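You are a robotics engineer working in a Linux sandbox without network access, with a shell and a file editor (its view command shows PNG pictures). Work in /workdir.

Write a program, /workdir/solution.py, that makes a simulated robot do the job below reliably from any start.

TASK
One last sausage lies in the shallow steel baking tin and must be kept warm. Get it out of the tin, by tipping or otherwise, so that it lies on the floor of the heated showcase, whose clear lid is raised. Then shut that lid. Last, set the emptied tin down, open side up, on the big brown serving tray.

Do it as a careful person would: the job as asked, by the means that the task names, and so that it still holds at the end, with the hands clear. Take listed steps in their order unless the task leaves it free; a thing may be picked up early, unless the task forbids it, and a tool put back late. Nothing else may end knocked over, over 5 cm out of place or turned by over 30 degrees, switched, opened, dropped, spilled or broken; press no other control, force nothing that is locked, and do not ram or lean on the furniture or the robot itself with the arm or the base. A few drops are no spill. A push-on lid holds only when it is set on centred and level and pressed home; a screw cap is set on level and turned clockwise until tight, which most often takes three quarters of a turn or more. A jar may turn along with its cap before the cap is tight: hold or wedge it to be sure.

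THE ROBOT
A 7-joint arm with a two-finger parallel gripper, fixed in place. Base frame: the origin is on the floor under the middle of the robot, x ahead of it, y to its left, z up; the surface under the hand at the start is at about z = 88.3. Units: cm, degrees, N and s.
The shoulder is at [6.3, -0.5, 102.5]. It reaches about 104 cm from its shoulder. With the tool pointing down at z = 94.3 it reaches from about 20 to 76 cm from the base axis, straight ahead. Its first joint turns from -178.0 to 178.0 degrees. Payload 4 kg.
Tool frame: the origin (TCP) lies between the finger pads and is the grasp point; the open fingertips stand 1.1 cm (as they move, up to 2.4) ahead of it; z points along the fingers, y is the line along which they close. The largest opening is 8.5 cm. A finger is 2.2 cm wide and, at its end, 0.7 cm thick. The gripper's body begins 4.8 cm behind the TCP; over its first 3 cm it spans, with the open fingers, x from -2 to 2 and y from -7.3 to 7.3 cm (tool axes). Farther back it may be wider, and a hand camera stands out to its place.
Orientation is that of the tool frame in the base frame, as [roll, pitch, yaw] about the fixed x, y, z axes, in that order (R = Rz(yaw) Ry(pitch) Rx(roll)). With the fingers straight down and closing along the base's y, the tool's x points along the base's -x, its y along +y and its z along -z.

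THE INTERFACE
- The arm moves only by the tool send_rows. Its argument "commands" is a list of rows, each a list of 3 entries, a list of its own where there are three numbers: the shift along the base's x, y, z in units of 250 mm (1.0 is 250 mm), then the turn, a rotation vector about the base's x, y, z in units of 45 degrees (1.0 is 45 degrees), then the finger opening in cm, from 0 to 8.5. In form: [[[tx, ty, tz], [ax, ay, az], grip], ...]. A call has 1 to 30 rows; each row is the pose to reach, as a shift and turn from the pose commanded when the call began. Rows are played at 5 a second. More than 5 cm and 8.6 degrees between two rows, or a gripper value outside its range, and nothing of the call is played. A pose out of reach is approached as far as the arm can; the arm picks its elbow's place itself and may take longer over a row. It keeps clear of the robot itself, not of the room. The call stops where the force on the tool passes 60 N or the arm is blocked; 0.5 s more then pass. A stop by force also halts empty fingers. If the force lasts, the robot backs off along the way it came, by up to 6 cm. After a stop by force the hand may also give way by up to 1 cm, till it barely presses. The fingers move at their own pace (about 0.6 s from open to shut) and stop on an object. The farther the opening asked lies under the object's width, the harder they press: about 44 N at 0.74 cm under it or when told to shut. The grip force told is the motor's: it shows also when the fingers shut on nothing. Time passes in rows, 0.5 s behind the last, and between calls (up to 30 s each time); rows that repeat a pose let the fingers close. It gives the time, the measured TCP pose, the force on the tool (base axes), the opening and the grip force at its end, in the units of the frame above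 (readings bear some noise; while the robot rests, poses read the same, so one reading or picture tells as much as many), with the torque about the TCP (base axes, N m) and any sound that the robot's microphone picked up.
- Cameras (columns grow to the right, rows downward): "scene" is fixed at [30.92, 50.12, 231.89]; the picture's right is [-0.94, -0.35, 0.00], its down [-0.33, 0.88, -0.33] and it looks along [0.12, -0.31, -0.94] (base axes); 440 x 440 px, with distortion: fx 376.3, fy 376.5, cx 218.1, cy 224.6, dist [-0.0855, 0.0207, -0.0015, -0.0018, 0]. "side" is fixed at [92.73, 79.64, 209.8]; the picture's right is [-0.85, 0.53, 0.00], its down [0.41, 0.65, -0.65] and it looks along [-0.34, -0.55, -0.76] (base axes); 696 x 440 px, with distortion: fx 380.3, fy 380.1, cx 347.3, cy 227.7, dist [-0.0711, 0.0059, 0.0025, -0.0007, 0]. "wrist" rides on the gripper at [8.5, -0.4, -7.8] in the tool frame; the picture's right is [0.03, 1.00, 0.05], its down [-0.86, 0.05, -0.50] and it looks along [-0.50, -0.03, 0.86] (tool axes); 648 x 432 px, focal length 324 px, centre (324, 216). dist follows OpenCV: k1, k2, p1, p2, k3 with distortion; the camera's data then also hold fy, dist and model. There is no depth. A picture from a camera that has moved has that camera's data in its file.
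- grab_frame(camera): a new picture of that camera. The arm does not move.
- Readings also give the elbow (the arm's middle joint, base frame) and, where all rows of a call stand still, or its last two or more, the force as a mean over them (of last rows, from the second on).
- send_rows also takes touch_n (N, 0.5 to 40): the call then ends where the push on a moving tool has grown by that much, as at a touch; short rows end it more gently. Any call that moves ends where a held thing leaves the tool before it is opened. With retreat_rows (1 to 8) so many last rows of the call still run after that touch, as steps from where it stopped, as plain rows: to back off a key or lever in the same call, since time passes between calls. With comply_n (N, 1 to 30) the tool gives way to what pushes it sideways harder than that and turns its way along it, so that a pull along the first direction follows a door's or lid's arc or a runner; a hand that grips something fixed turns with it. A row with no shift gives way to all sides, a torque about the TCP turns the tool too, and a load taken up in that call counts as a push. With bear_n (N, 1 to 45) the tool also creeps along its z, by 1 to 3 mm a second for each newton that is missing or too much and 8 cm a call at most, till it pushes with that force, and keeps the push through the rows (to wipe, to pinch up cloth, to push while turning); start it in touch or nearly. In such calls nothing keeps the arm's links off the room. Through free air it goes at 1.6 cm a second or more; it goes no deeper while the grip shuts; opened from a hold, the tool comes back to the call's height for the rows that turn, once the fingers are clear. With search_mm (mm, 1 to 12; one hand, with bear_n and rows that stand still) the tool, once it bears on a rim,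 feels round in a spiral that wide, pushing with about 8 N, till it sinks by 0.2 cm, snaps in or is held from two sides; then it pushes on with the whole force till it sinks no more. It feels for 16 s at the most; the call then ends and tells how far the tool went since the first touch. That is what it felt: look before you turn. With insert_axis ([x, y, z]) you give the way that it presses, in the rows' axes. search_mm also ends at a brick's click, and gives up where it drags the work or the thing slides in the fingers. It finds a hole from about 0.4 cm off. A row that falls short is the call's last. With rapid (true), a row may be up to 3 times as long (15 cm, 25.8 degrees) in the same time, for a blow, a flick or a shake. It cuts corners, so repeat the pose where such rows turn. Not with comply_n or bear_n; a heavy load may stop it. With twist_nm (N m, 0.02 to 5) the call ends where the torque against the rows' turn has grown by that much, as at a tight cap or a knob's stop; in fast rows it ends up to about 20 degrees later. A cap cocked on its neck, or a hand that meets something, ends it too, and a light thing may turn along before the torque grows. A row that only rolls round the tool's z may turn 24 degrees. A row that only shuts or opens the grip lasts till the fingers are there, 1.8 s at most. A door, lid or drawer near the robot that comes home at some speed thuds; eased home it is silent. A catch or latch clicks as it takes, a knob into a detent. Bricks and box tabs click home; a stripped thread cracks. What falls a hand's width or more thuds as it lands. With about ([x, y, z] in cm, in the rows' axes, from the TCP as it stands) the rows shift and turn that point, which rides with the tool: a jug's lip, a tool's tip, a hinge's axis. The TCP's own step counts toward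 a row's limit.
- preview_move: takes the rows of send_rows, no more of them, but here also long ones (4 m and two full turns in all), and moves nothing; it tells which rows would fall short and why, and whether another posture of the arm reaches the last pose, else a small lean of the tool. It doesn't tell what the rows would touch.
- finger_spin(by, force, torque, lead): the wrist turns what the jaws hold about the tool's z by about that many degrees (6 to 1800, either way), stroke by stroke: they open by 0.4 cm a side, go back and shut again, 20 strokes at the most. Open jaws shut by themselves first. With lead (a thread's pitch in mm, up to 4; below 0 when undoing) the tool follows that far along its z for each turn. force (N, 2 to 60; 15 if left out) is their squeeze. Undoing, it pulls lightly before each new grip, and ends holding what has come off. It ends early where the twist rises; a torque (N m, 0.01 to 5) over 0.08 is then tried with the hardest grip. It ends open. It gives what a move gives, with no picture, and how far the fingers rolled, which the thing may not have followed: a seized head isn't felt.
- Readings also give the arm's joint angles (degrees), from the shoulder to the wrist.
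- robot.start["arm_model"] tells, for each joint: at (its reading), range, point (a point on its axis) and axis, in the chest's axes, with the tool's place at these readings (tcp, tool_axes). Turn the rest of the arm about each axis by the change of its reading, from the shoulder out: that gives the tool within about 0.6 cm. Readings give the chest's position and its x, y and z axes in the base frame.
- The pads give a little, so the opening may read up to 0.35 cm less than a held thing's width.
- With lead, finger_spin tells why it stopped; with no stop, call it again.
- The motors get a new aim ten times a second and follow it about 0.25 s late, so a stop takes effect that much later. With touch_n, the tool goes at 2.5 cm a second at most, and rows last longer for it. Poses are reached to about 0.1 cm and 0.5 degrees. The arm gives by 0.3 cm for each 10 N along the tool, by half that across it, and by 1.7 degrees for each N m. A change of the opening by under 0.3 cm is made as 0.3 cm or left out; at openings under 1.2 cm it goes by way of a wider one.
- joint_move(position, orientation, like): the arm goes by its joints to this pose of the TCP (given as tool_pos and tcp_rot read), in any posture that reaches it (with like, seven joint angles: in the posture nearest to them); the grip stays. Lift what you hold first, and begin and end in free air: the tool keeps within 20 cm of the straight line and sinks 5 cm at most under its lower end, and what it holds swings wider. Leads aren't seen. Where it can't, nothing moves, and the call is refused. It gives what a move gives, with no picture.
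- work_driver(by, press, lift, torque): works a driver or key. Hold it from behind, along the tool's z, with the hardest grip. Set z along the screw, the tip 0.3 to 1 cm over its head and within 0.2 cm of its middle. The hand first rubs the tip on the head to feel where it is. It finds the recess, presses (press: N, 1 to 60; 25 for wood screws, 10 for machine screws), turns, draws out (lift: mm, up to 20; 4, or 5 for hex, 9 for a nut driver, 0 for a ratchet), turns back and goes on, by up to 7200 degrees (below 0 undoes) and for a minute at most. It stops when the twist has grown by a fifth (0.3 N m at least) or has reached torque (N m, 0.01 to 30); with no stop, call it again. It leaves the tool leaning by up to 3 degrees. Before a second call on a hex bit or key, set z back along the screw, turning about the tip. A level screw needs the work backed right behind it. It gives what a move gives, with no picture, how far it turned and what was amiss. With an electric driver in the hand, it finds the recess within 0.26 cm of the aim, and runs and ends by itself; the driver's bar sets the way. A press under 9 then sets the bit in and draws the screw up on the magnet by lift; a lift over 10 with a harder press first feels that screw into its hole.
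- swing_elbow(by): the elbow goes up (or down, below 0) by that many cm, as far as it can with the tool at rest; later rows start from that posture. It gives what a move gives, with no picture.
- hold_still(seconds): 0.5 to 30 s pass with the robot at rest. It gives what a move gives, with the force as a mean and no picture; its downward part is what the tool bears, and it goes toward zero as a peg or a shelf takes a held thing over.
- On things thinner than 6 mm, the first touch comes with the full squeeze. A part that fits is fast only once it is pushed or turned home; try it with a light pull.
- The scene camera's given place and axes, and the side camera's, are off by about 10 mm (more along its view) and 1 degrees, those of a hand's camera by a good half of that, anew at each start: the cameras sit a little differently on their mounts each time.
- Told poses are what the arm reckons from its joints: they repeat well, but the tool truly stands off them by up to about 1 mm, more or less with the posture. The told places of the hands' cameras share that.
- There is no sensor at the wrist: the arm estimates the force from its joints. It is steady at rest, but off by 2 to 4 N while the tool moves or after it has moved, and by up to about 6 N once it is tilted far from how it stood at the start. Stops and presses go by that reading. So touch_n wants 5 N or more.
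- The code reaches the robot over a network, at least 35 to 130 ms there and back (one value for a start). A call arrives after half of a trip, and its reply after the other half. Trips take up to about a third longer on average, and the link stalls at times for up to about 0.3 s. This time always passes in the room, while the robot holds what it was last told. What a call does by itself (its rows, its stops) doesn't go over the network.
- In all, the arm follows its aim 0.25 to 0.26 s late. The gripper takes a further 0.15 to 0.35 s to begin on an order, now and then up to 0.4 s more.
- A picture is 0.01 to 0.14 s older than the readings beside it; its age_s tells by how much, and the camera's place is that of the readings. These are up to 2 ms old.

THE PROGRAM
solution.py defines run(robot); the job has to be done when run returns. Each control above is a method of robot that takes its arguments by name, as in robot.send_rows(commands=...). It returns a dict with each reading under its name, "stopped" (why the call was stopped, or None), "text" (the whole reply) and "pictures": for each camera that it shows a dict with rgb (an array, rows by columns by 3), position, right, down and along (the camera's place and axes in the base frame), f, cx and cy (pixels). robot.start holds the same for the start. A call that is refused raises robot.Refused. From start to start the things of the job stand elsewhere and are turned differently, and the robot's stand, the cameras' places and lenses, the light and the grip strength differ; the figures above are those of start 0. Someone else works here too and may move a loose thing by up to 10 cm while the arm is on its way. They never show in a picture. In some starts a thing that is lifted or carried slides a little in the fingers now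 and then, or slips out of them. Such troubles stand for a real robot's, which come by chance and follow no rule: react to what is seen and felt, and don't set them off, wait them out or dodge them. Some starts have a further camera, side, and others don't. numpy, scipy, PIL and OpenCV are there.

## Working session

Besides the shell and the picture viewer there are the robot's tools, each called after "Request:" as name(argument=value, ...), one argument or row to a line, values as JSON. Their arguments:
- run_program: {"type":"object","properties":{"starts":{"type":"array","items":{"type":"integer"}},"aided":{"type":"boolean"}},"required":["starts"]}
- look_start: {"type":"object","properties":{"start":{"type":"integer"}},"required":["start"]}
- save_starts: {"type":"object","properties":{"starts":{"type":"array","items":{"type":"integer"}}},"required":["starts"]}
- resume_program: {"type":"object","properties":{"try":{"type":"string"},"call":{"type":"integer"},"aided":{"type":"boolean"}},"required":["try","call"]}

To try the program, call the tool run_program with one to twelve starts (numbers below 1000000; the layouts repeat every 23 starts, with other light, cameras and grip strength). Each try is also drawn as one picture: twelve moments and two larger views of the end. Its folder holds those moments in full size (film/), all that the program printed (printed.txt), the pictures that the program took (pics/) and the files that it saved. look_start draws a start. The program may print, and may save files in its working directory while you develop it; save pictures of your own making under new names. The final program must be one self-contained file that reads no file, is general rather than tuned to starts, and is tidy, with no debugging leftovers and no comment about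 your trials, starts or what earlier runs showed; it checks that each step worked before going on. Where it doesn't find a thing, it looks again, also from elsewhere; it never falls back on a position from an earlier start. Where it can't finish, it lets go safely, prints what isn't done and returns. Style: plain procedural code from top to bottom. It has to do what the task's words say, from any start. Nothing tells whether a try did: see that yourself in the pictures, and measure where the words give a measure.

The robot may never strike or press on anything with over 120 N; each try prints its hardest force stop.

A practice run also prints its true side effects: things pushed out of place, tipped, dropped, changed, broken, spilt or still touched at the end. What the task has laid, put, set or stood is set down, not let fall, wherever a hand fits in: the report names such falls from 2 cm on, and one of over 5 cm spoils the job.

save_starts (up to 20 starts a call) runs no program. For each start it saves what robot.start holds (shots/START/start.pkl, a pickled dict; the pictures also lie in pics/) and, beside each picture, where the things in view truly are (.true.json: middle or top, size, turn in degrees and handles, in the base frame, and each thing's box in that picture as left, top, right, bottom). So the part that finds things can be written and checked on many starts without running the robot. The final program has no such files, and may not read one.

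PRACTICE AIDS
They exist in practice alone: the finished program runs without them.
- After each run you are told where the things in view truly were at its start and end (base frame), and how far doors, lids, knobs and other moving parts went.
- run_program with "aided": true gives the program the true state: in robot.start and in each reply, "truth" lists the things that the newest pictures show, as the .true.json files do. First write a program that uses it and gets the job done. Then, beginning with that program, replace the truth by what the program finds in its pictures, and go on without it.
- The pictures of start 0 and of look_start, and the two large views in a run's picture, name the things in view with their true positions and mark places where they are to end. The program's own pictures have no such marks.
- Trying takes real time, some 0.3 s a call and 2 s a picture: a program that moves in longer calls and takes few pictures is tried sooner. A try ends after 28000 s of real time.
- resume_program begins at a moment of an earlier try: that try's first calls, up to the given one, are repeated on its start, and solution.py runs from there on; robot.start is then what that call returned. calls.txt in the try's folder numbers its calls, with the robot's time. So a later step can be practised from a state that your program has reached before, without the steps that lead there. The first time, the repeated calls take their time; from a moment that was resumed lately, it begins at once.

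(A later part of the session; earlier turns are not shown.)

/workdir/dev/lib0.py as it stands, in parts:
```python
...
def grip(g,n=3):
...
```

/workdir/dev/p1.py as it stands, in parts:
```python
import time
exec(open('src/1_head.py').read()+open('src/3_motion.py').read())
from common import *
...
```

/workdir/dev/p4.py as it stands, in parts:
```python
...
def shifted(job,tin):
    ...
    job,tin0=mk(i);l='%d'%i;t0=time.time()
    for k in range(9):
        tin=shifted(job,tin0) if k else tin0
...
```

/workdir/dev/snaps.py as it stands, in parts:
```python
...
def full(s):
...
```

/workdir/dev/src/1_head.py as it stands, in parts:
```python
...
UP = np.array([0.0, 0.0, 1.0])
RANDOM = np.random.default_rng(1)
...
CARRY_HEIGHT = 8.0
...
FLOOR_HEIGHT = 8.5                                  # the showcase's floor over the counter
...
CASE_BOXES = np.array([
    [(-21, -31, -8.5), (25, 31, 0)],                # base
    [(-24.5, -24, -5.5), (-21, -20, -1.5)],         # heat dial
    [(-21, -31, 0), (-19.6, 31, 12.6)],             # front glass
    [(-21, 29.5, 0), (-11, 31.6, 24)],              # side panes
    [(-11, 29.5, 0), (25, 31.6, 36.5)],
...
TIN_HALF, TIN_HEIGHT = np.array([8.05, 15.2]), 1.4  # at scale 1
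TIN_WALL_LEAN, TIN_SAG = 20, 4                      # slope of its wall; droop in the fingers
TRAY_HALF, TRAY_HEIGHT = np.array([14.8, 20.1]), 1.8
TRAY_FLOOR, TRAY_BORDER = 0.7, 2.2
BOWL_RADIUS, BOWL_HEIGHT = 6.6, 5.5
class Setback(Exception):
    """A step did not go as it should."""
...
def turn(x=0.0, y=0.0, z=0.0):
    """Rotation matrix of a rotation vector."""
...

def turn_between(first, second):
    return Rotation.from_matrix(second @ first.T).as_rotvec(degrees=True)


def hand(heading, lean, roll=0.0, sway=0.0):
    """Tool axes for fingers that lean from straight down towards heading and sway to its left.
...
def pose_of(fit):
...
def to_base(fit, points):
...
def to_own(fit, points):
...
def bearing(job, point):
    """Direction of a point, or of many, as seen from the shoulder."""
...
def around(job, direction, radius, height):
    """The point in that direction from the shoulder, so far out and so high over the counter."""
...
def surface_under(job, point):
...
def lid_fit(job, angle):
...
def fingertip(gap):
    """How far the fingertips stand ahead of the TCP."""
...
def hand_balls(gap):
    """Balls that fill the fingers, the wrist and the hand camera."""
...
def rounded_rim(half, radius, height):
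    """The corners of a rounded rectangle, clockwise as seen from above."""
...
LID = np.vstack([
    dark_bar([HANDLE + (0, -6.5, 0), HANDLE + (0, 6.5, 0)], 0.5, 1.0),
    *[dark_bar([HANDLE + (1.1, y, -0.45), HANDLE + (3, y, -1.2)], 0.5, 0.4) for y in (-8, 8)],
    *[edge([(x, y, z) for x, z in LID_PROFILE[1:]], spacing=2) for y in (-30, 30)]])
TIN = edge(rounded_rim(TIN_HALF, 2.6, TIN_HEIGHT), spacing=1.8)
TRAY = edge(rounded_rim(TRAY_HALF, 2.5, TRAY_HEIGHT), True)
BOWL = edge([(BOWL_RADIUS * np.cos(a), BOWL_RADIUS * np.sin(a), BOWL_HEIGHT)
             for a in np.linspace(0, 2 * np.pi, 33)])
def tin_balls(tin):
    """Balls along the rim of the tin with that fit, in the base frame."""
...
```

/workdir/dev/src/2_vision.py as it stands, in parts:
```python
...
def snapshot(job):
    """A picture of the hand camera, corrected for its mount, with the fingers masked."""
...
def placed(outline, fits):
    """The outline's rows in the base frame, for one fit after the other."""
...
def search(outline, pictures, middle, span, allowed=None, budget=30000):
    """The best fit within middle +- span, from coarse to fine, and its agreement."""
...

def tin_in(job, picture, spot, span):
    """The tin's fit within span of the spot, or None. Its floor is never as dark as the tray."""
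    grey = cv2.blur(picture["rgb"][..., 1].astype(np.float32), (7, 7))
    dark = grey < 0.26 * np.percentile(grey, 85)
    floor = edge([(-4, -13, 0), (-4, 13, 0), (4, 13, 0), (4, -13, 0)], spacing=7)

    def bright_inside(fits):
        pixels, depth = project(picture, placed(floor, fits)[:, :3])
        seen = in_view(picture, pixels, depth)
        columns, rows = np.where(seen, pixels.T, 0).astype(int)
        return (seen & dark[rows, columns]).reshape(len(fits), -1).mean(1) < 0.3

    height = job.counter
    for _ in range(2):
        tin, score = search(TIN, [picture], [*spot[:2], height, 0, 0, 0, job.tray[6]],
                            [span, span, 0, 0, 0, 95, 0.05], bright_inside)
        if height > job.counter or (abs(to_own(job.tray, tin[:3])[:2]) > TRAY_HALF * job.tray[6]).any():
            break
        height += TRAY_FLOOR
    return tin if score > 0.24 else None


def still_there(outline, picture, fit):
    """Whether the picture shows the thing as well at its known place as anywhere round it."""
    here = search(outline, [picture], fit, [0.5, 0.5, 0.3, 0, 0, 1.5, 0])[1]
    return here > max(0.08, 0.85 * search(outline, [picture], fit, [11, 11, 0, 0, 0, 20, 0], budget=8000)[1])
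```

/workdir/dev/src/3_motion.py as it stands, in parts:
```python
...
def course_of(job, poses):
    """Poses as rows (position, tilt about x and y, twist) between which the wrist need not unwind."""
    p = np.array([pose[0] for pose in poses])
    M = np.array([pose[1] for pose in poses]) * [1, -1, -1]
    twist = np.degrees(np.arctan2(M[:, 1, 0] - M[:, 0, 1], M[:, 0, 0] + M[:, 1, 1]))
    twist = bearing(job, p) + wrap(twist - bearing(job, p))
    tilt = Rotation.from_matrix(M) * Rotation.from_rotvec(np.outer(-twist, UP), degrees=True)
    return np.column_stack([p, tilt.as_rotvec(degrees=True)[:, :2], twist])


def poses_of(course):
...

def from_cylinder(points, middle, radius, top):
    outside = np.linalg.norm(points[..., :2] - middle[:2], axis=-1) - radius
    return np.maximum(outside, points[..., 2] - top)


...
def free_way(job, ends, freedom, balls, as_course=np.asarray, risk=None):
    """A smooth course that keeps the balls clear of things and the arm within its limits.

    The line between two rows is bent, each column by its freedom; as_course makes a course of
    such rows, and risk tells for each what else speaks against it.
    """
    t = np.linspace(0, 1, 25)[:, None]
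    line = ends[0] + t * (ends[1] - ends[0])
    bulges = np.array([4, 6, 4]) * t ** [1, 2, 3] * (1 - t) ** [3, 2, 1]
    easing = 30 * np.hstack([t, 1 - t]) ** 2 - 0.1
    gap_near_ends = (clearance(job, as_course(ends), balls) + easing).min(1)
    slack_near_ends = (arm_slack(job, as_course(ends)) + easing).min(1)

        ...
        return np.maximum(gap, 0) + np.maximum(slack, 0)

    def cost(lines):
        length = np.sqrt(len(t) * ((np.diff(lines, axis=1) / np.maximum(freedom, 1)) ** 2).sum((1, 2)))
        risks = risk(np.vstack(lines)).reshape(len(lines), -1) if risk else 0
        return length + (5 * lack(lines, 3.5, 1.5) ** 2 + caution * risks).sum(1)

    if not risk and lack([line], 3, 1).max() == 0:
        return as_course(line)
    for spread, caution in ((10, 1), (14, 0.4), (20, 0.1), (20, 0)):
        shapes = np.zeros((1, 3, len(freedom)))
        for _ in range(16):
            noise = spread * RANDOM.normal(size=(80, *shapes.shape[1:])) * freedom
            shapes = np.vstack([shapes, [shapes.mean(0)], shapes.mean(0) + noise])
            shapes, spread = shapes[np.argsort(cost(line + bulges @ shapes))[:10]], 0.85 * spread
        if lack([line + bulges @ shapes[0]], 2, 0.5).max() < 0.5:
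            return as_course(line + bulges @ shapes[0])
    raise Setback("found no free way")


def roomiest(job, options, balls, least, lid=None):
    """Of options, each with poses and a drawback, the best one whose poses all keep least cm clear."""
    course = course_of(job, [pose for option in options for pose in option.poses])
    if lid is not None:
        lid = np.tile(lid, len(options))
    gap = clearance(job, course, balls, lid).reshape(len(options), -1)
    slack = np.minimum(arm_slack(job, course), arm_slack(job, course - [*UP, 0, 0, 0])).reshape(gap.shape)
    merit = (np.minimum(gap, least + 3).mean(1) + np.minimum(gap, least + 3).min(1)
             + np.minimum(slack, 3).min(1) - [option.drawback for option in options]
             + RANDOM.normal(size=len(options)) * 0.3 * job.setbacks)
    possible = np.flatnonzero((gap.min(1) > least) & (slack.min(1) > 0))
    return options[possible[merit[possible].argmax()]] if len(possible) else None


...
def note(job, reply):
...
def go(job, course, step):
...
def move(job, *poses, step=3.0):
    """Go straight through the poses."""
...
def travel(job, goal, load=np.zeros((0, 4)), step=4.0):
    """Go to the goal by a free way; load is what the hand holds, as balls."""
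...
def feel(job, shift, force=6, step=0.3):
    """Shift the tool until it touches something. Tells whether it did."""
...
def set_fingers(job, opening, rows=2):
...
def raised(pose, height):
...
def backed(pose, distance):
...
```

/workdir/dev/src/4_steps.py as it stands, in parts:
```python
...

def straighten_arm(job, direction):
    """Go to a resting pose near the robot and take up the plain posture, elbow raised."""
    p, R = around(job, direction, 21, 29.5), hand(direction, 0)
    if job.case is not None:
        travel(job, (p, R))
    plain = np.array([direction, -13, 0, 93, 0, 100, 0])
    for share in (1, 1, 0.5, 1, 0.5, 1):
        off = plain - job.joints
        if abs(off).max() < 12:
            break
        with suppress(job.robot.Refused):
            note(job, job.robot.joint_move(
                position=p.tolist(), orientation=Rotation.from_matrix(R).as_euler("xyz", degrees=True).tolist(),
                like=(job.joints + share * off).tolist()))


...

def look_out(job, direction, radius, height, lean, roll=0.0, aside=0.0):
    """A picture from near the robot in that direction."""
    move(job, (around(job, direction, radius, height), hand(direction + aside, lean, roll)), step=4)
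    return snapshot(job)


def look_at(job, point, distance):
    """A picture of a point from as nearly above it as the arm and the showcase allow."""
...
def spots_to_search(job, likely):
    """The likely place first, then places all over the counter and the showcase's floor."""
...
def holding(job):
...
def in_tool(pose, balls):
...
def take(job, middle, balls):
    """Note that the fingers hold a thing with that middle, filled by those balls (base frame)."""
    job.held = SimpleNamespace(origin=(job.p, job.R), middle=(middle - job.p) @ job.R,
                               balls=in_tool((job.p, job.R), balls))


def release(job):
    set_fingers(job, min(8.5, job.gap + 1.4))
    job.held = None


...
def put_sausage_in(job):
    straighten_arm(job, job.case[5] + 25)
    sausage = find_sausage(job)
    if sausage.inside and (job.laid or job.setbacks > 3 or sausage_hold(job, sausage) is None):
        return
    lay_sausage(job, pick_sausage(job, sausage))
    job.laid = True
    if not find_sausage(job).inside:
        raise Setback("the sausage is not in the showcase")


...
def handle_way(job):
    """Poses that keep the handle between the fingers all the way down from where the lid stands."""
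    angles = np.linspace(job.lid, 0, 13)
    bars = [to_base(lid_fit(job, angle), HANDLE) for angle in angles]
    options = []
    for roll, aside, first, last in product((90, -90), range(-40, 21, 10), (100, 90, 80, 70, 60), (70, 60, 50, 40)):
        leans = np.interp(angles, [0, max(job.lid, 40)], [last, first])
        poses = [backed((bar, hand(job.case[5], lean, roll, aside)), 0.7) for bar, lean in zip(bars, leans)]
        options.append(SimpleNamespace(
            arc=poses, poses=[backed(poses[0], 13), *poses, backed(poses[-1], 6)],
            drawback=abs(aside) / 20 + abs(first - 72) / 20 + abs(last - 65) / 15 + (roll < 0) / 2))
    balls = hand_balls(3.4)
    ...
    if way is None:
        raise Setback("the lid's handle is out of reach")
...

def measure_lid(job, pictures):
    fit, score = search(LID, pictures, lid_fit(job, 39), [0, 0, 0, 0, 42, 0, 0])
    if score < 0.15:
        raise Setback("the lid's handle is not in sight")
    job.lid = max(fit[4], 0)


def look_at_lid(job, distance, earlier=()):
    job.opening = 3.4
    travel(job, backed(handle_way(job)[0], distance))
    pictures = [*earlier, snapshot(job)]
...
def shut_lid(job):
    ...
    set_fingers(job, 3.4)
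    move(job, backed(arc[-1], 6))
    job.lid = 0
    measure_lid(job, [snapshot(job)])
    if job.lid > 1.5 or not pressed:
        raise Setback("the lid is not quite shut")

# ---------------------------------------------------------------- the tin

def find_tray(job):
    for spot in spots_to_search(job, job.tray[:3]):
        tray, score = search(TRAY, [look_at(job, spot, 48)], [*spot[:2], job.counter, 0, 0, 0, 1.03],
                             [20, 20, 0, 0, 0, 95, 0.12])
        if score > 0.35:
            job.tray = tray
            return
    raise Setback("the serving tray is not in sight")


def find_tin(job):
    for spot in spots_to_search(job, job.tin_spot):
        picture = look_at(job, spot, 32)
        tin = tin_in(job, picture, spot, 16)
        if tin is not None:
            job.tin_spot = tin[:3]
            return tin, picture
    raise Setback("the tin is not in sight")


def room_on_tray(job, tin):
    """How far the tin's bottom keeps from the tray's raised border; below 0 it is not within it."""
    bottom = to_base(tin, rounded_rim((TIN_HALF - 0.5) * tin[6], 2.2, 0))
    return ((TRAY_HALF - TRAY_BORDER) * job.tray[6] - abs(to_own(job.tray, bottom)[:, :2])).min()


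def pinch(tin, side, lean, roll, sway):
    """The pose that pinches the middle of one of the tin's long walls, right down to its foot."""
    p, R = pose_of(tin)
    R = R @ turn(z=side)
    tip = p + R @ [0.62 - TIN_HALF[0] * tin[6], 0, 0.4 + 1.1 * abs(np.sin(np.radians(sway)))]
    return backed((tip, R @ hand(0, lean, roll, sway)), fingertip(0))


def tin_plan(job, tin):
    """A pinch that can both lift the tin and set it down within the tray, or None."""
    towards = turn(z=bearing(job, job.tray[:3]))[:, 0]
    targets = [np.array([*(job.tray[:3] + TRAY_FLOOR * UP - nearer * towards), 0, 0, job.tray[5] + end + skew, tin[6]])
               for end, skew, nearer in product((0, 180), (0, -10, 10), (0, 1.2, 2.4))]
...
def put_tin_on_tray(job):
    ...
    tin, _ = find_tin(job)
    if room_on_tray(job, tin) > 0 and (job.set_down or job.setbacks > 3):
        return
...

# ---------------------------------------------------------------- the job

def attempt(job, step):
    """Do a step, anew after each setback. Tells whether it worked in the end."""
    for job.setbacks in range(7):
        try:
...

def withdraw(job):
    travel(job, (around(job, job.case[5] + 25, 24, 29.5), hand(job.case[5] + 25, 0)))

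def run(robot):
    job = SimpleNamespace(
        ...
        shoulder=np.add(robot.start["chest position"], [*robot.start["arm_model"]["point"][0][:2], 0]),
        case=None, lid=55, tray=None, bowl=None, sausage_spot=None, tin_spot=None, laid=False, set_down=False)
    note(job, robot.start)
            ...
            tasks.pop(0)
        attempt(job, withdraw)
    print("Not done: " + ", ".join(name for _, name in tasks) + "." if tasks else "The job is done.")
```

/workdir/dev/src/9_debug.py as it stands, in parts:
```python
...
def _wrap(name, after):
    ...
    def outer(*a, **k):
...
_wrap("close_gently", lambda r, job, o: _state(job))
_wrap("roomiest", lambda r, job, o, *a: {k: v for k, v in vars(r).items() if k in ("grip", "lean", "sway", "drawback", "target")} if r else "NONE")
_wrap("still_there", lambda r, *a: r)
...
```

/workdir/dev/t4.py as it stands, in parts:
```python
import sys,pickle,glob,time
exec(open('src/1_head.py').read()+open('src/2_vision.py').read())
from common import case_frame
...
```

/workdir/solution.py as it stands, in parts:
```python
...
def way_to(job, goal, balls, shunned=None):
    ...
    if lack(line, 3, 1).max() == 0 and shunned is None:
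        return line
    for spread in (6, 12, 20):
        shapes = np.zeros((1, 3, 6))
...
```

View /workdir/dev/out/m.png

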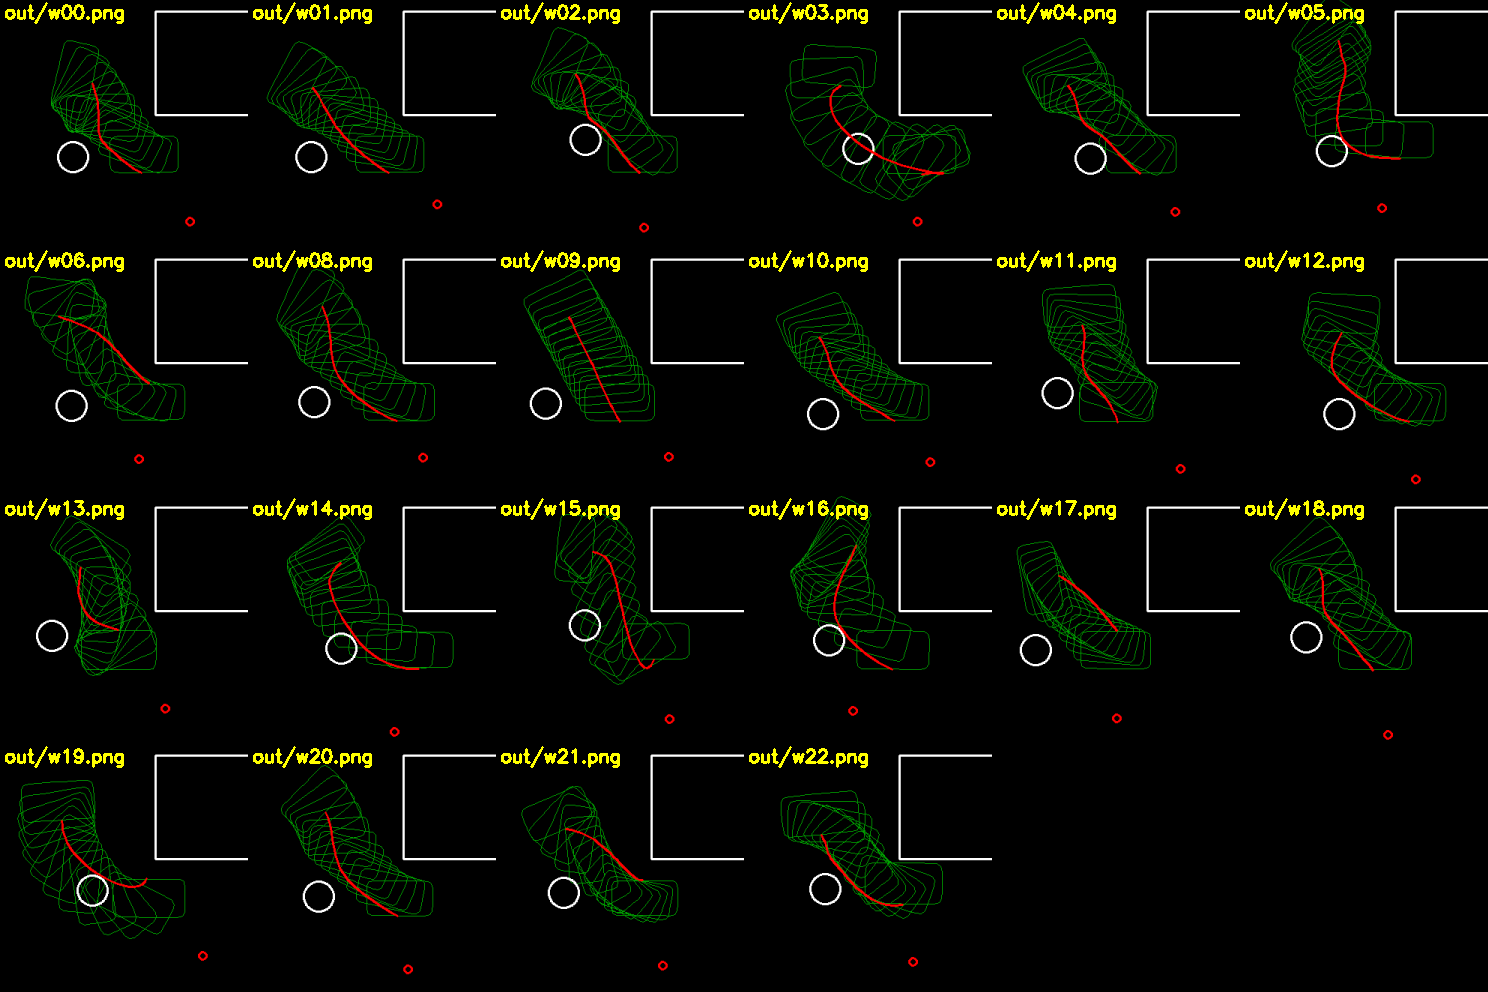

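```bash
cd /workdir/dev && python3 - <<'E'
s=open('src/4_steps.py').read()
a=s.index("# ---------------------------------------------------------------- the tin");b=s.index("# ---------------------------------------------------------------- the job")
s=s[:a]+'''# ---------------------------------------------------------------- the tin

def find_tray(job):
    for spot in spots_to_search(job, job.tray[:3]):
        tray, score = search(TRAY, [look_at(job, spot, 48)], [*spot[:2], job.counter, 0, 0, 0, 1.03],
                             [20, 20, 0, 0, 0, 95, 0.12])
        if score > 0.35:
            job.tray = tray
            return
    raise Setback("the serving tray is not in sight")


def find_tin(job):
    """Look for the tin; the bowl's place is brought up to date from the same picture."""
    for spot in spots_to_search(job, job.tin_spot):
        picture = look_at(job, spot, 32)
        bowl, score = search(BOWL, [picture], [*spot[:2], job.counter, 0, 0, 0, 1], [35, 35, 0, 0, 0, 0, 0.08])
        if score > 0.45:
            job.bowl = bowl[:3]
        if (tin := tin_in(job, picture, spot)) is not None:
            job.tin_spot = tin[:3]
            return tin
    raise Setback("the tin is not in sight")


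def tin_from_near(job, tin):
    """The tin's fit from close above, once two pictures in a row agree on it."""
    picture = look_at(job, tin[:3], 20)
    for _ in range(6):
        before, tin = tin, tin_in(job, picture, tin[:3])
        if tin is None:
            tin = find_tin(job)
        if np.linalg.norm(tin[:2] - before[:2]) < 0.6:
            job.tin_spot = tin[:3]
            return tin
        picture = look_at(job, tin[:3], 20)
    raise Setback("the tin does not lie still")


def room_on_tray(job, tin):
    """How far the tin's bottom keeps from the tray's raised border; below 0 it is not within it."""
    bottom = to_base(tin, rounded_rim((TIN_HALF - 0.5) * tin[6], 2.2, 0))
    return -from_rectangle(to_own(job.tray, bottom), (TRAY_HALF - TRAY_BORDER) * job.tray[6]).max()


def from_bowl(job, tins):
    """For fits of the tin, how far it keeps from the bowl as seen from above."""
    if job.bowl is None:
        return np.full(len(tins), np.inf)
    bowl = about_upright(-tins[:, 5]).apply(job.bowl - tins[:, :3])
    return from_rectangle(bowl, TIN_HALF * tins[:, 6:]) - BOWL_RADIUS


def places_on_tray(job, tin):
    """Fits of the tin within the tray, each with its drawback."""
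    outward = turn(z=bearing(job, job.tray[:3]))[:, 0]
    places = []
    for end, skew, nearer in product((0, 180), (0, -10, 10), (0, 1.2, 2.4)):
        place = np.array([*job.tray[:3] + TRAY_FLOOR * UP - nearer * outward, 0, 0, job.tray[5] + end + skew, tin[6]])
        if (room := room_on_tray(job, place)) > 0.9:
            places.append((place, -room / 2.5))
    return places


def places_on_the_way(job, tin):
    """Free fits on the counter, nearer to the tray, where the tin can rest for a change of grip."""
    spots = to_base(job.case, RANDOM.uniform((-35, 35, -FLOOR_HEIGHT), (-5, 70, -FLOOR_HEIGHT), (1500, 3)))
    fits = np.array([[*spot, 0, 0, RANDOM.uniform(0, 360), tin[6]] for spot in spots])
    places = []
    for fit in fits[(from_bowl(job, fits) > 2) & (np.linalg.norm(spots - tin[:3], axis=1) > 5)]:
        rim = placed(TIN, fit)[:, :3]
        room = min(from_rectangle(to_own(job.case, rim) - CASE_BOXES[0].mean(0), np.ptp(CASE_BOXES[0], axis=0)[:2] / 2).min(),
                   from_rectangle(to_own(job.tray, rim), TRAY_HALF * job.tray[6]).min() + 1)
        if room > 2.5:
            places.append((fit, np.linalg.norm(fit[:3] - job.tray[:3]) / 10 - min(room, 6) / 3))
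    return sorted(places, key=lambda place: place[1])[:24]


def pinch(tin, side, lean, roll, sway):
    """The pose that pinches the middle of one of the tin's long walls, right down to its foot."""
    p, R = pose_of(tin)
    R = R @ turn(z=side)
    tip = p + R @ [0.62 - TIN_HALF[0] * tin[6], 0, 0.2 + 1.1 * abs(np.sin(np.radians(sway)))]
    return backed((tip, R @ hand(0, lean, roll, sway)), fingertip(0))


def best_pinch(job, tin, side, roll, places):
    """The best pinch on that wall which can both lift the tin and set it down at one of the places."""
    aloft = tin + [*CARRY_HEIGHT * UP, 0, 0, 0, 0]
    if -34 < to_own(job.case, tin[:3])[0] < -25:
        aloft[:3] -= 2 * turn(z=job.case[5])[:, 0]
    options = []
    for sway, (target, drawback) in product(range(-40, 41, 10), places):
        lifted, place = (pinch(fit, side, TIN_WALL_LEAN + TIN_SAG, roll, sway) for fit in (aloft, target))
        for lean in (20, 12, 5):
            pose = pinch(tin, side, lean, roll, sway)
            options.append(SimpleNamespace(
                pose=pose, aloft=aloft, lifted=lifted, target=target, place=place, grip=(side, lean, roll, sway),
                poses=[raised(pose, 1.5), raised(pose, 6), lifted, raised(place, CARRY_HEIGHT), raised(place, 1.5)],
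                drawback=drawback + (TIN_WALL_LEAN - lean) / 15 + (sway / 22) ** 2))
    return roomiest(job, options, hand_balls(2.4), 0.5)


def tin_way(job, plan):
    """A course that carries the tin level over the counter, and how far it passes from the bowl."""
    first, last = course_of(job, [plan.lifted, raised(plan.place, CARRY_HEIGHT)])
    start, end = plan.aloft, plan.target + [*CARRY_HEIGHT * UP, 0, 0, 0, 0]
    end[5] = start[5] + last[5] - first[5]
    nearest_edge = min(-37, to_own(job.case, start[:3])[0])

    def as_course(fits):
        turned = about_upright(fits[:, 5] - start[5])
        return np.column_stack([fits[:, :3] + turned.apply(first[:3] - start[:3]),
                                turned.apply(first[3:])[:, :2], first[5] + fits[:, 5] - start[5]])

    def risk(fits):
        return (np.maximum(0, nearest_edge - to_own(job.case, fits[:, :3])[:, 0]) ** 2
                + np.maximum(0, 1.5 - from_bowl(job, fits)) ** 2)

    balls = np.vstack([hand_balls(0.5), in_tool(plan.place, tin_balls(plan.target))])
    fits = free_way(job, np.array([start, end]), [1, 1, 0, 0, 0, 5, 0], balls, as_course, risk)
    return as_course(fits), from_bowl(job, fits).min()


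def tin_plan(job, tin):
    """How to bring the tin to the tray or, where one grip will not do that safely, part of the way."""
    plans = []
    for places, detour in ((places_on_tray, 0), (places_on_the_way, 2)):
        if any(plan.drawback < 2.5 for plan in plans) or not (targets := places(job, tin)):
            continue
        for side, roll in product((0, 180), (90, -90)):
            if plan := best_pinch(job, tin, side, roll, targets):
                with suppress(Setback):
                    plan.way, beside_bowl = tin_way(job, plan)
                    plan.drawback += detour + 1.5 * max(0, -1 - beside_bowl)
                    plan.beside = beside_bowl
                    plans.append(plan)
    if not plans:
        raise Setback("no grip on the tin reaches the tray")
    return min(plans, key=lambda plan: plan.drawback)


def pick_tin(job, tin):
    """Pinch the tin's wall where it is at the last moment. Gives the plan for the rest of the way."""
    for _ in range(3):
        tin = tin_from_near(job, tin)
        plan = tin_plan(job, tin)
        job.opening = 2.6
        travel(job, raised(plan.pose, 5))
        if still_there(TIN, snapshot(job), tin):
            break
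    move(job, raised(plan.pose, 3.5))
    for job.opening, step in ((2.6, 0.4), (1.25, 0.2)):
        if job.opening < 2:
            set_fingers(job, job.opening, rows=1)
        if not feel(job, (plan.pose[0][2] - 1.3 - job.p[2]) * UP, step=step):
            raise Setback("the fingers found nothing under the tin's wall")
    set_fingers(job, 0, rows=4)
    take(job, tin[:3], tin_balls(tin))
    if not holding(job) or job.gap > 1:
        raise Setback("the fingers missed the tin's wall")
    return plan


def set_tin_down(job, plan):
    """Carry the held tin to its place and lower it until it is borne there."""
    try:
        move(job, plan.lifted, step=1.2)
        if holding(job):
            go(job, plan.way, 2.5)
        if not holding(job):
            raise Setback("the tin slipped out")
        snapshot(job)
        move(job, raised(plan.place, 2.5), step=1.5)
        feel(job, -3.6 * UP, force=8, step=0.25)
    finally:
        job.tin_spot = surface_under(job, job.p + job.R @ job.held.middle)
    job.set_down = holding(job) and job.p[2] < plan.place[0][2] + 2
    release(job)
    move(job, backed((job.p, job.R), 3), raised(backed((job.p, job.R), 3), 3), step=1.2)


def put_tin_on_tray(job):
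    for _ in range(4):
        if not job.set_down or np.linalg.norm(job.tin_spot - job.tray[:3]) > 6:
            straighten_arm(job)
        find_tray(job)
        tin = find_tin(job)
        if room_on_tray(job, tin) > 0 and (job.set_down or job.setbacks > 3):
            return
        set_tin_down(job, pick_tin(job, tin))
    raise Setback("the tin is not within the tray")


'''+s[b:]
a=s.index("def straighten_arm");b=s.index("def look_out")
s=s[:a]+'''def change_posture(job, p, R):
    """Go by the joints to a pose in free air, with the elbow raised and the wrist unwound."""
    plain = np.array([bearing(job, p), -13, 0, 93, 0, 100, 0])
    for share in (1, 1, 0.5, 1, 0.5, 1):
        off = plain - job.joints
        if abs(off).max() < 12:
            return
        with suppress(job.robot.Refused):
            stopped = note(job, job.robot.joint_move(
                position=p.tolist(), orientation=Rotation.from_matrix(R).as_euler("xyz", degrees=True).tolist(),
                like=(job.joints + share * off).tolist()))
            if share == 1 and not stopped:
                return


def straighten_arm(job):
    """Go to a resting pose near the robot and take up the plain posture there."""
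    rest = around(job, job.case[5] + 25, 21, 29.5), hand(job.case[5] + 25, 0)
    try:
        travel(job, rest)
    except Setback:
        change_posture(job, job.p + 6 * UP, job.R)
        travel(job, rest)
    change_posture(job, *rest)


def draw_back(job):
    """Bring the hand near the robot and unwind it, so that its camera faces outward."""
    first = course_of(job, [(job.p, job.R)])[0]
    rest = around(job, 0, 21, 29.5)
    unwound = 360 * round((first[5] - job.joints[6]) / 360)
    go(job, np.array([first, [*rest[:2], *first[2:]], [*rest, 0, 0, unwound]]), 4)
    change_posture(job, rest, hand(0, 0))


'''+s[b:]
s=s.replace("straighten_arm(job, job.case[5] + 25)","straighten_arm(job)")
s=s.replace("job.laid or","job.set_down or").replace("    job.laid = True\n","").replace(" laid=False,","")
s=s.replace("""    release(job)
    move(job, place.poses[0])""","""    job.set_down = holding(job)
    release(job)
    move(job, place.poses[0])""")
s=s.replace('''filled by those balls (base frame)."""
''','''filled by those balls (base frame)."""
    job.set_down = False
''')
s=s.replace('''    for job.setbacks in range(7):''','''    job.set_down = False
    for job.setbacks in range(7):''')
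s=s.replace('''    move(job, backed(arc[-1], 6))
    job.lid = 0
    measure_lid(job, [snapshot(job)])
''','''    move(job, backed(arc[-1], 7))
    job.lid = 0
    look_at_lid(job, 13, [snapshot(job)])
''')
s=s.replace('''def measure_lid(job, pictures):
    fit, score = search(LID, pictures, lid_fit(job, 39), [0, 0, 0, 0, 42, 0, 0])
    if score < 0.15:
        raise Setback("the lid's handle is not in sight")
    job.lid = max(fit[4], 0)


def look_at_lid(job, distance, earlier=()):
''','''def look_at_lid(job, distance, earlier=()):
    """Measure the lid's angle from that far before its handle. Gives the pictures used."""
''').replace('''    measure_lid(job, pictures)
''','''    fit, score = search(LID, pictures, lid_fit(job, 39), [0, 0, 0, 0, 42, 0, 0])
    if score < 0.15:
        raise Setback("the lid's handle is not in sight")
    job.lid = max(fit[4], 0)
''').replace("backed(poses[-1], 6)]","backed(poses[-1], 7)]")
a=s.index("def withdraw");b=s.index("def run(")
s=s[:a]+s[b:].replace("attempt(job, withdraw)","attempt(job, straighten_arm)")
open('src/4_steps.py','w').write(s)
v=open('src/2_vision.py').read()
v=v.replace("def tin_in(job, picture, spot, span):","def tin_in(job, picture, spot):").replace("within span of the spot","near the spot").replace("[span, span, 0, 0, 0, 95, 0.05]","[16, 16, 0, 0, 0, 95, 0.05]").replace("0.85 * search","0.93 * search")
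open('src/2_vision.py','w').write(v)
h=open('src/1_head.py').read()
h=h.replace('''def turn_between''','''def about_upright(angles):
    return Rotation.from_rotvec(np.outer(angles, UP), degrees=True)


def turn_between''')
open('src/1_head.py','w').write(h)
m=open('src/3_motion.py').read()
m=m.replace("Rotation.from_rotvec(np.outer(-twist, UP), degrees=True)","about_upright(-twist)")
m=m.replace('''def from_cylinder''','''def from_rectangle(points, half):
    """Distances from a rectangle round the origin, as seen from above; below 0 inside it."""
    beyond = abs(points[:, :2]) - half
    return np.linalg.norm(np.maximum(beyond, 0), axis=1) + np.minimum(beyond.max(1), 0)


def from_cylinder''')
m=m.replace("        return as_course(line)\n","        return line\n").replace("return as_course(line + bulges @ shapes[0])","return line + bulges @ shapes[0]")
m=m.replace('''"""A smooth course that keeps the balls clear of things and the arm within its limits.

    The line between two rows is bent, each column by its freedom; as_course makes a course of
    such rows, and risk tells for each what else speaks against it.''','''"""Rows from one end to the other that keep the balls clear and the arm within its limits.

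    The straight line is bent, each column by its freedom. as_course turns such rows into the
    tool's course, and risk tells for each what else speaks against it.''')
m=m.replace('''    merit = (np.minimum(gap, least + 3).mean(1) + np.minimum(gap, least + 3).min(1)
             + np.minimum(slack, 3).min(1) - [option.drawback for option in options]
             + RANDOM.normal(size=len(options)) * 0.3 * job.setbacks)
    possible = np.flatnonzero((gap.min(1) > least) & (slack.min(1) > 0))
    return options[possible[merit[possible].argmax()]] if len(possible) else None
''','''    cramped = (2 * np.maximum(0, least + 3 - gap).mean(1) + np.maximum(0, 1 - slack.min(1) / 3) ** 2 * 2
               + RANDOM.normal(size=len(options)) * 0.25 * job.setbacks)
    for option, extra in zip(options, cramped):
        option.drawback += extra
    possible = np.flatnonzero((gap.min(1) > least) & (slack.min(1) > 0))
    return min((options[k] for k in possible), key=lambda option: option.drawback, default=None)
''')
open('src/3_motion.py','w').write(m)
d=open('src/9_debug.py').read()
d=d.replace('''_wrap("roomiest", lambda r, job, o, *a: {k: v for k, v in vars(r).items() if k in ("grip", "lean", "sway", "drawback", "target")} if r else "NONE")''','''_wrap("tin_plan", lambda r, job, tin: "grip %s bowl %.1f d %.1f room %.1f %s" % (r.grip, r.beside, r.drawback, room_on_tray(job, r.target), r.target))''')
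open('src/9_debug.py','w').write(d)
p=open('p4.py').read()
a=p.index("    for k in range(9):")
p=p[:a]+'''    for k in range(int(sys.argv[2])):
        tin=shifted(job,tin0) if k else tin0;l+=' |'
        im=np.zeros((330,330,3),np.uint8);f=lambda X:(np.array([300,90])-3*to_own(job.case,X)[...,1::-1]).astype(np.int32)
        for leg in range(3):
            try: plan=tin_plan(job,tin)
            except Setback: l+=' NONE%s'%to_own(job.case,tin[:3])[:2].round();break
            l+=' %s:%.0f'%(plan.grip,plan.beside);tin=plan.target
            p,R=poses_of(plan.way);b=in_tool(plan.place,tin_balls(plan.target))[:,:3]@R.transpose(0,2,1)+p[:,None]
            for x in b[::3]: cv2.polylines(im,[f(x)],True,(200*leg,160,0))
            cv2.polylines(im,[f(p)],False,(0,0,255),2)
            if room_on_tray(job,tin)>0:break
        cv2.circle(im,tuple(map(int,f(job.bowl))),20,(255,255,255),2);cv2.rectangle(im,(207,15),(400,153),(255,255,255),2);cv2.circle(im,tuple(map(int,f(job.shoulder))),5,(0,0,255),2);cv2.polylines(im,[f(placed(TRAY,job.tray)[:,:3])],True,(255,255,255))
        if k==0: cv2.imwrite('out/w%02d.png'%i,im)
    print(l,'%.0fs'%(time.time()-t0),flush=True)
'''
open('p4.py','w').write(p)
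E
export OMP_NUM_THREADS=1; (python3 p4.py 0 3 > out/a.txt 2>&1 & python3 p4.py 1 3 > out/b.txt 2>&1; wait); sort -n out/a.txt out/b.txt | sed 's/, /,/g'; python3 montage.py out/m.png 6 0.75 out/w??.png
```

```text
0 | (0,20,-90,-20):3 | (0,20,-90,-20):4 | (0,20,-90,-20):4 5s
1 | (0,20,-90,0):4 | (0,20,-90,0):4 | (0,20,-90,-10):4 12s
2 | (0,12,-90,-20):-0 | (0,12,-90,-40):0 | (0,12,-90,-40):0 30s
3 | (0,12,-90,20):-5 | (0,12,-90,0):-4 | (0,12,-90,10):-4 20s
4 | (0,20,-90,-10):-2 | (0,12,-90,-10):0 | (0,12,-90,-10):1 21s
5 | (0,12,-90,0):2 | (0,12,90,10):-2 (0,12,90,-10):2 | (180,12,-90,40):0 (0,20,-90,-40):11 57s
6 | (0,12,90,20):3 | (180,20,90,0):1 | (180,20,90,10):4 16s
7 | (0,12,-90,-10):3 (0,20,-90,20):3 | (0,5,-90,-20):4 (0,20,-90,20):4 | (0,12,-90,-10):3 (0,20,-90,20):2 17s
8 | (0,20,-90,-20):4 | (0,5,-90,-20):4 | (0,12,-90,-20):5 12s
9 | (0,20,-90,0):5 | (0,20,-90,0):4 | (0,20,-90,0):4 14s
10 | (0,20,-90,-10):4 | (0,12,-90,-20):4 | (0,5,-90,-20):5 29s
11 | (0,20,-90,10):2 | (0,20,-90,0):3 | (0,20,-90,0):3 15s
12 | (0,12,-90,-10):4 | (0,20,-90,10):3 | (0,20,-90,-10):-0 18s
13 | (180,20,-90,10):3 | (0,20,-90,10):1 | (0,20,-90,10):1 10s
14 | (0,12,-90,-10):3 | (0,20,-90,-10):3 | (0,20,-90,-10):4 14s
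15 | (0,12,-90,0):2 (0,20,-90,10):2 (180,20,90,-20):-8 | (0,12,-90,10):2 (0,20,-90,0):1 (0,20,-90,0):3 | (0,12,-90,-10):3 (0,20,-90,-40):-4 48s
16 | (180,12,-90,40):0 | (0,12,90,-10):-2 | (180,20,-90,40):-1 37s
17 | (180,20,90,0):4 | (180,20,90,-10):3 | (180,20,90,-10):3 16s
18 | (0,20,-90,-20):3 | (0,20,-90,-20):3 | (0,20,-90,-20):4 12s
19 | (0,12,-90,10):3 (0,20,-90,30):2 | (0,20,-90,-10):2 (0,20,-90,30):1 | (0,12,-90,0):2 (0,20,-90,30):2 20s
20 | (0,12,90,-10):1 | (0,20,-90,-10):3 | (180,12,-90,-20):9 30s
21 | (0,12,-90,-10):4 | (0,20,-90,0):3 | (0,12,-90,-20):4 19s
22 | (0,12,-90,-10):2 | (0,20,-90,-10):1 | (0,5,-90,10):3 23s
```

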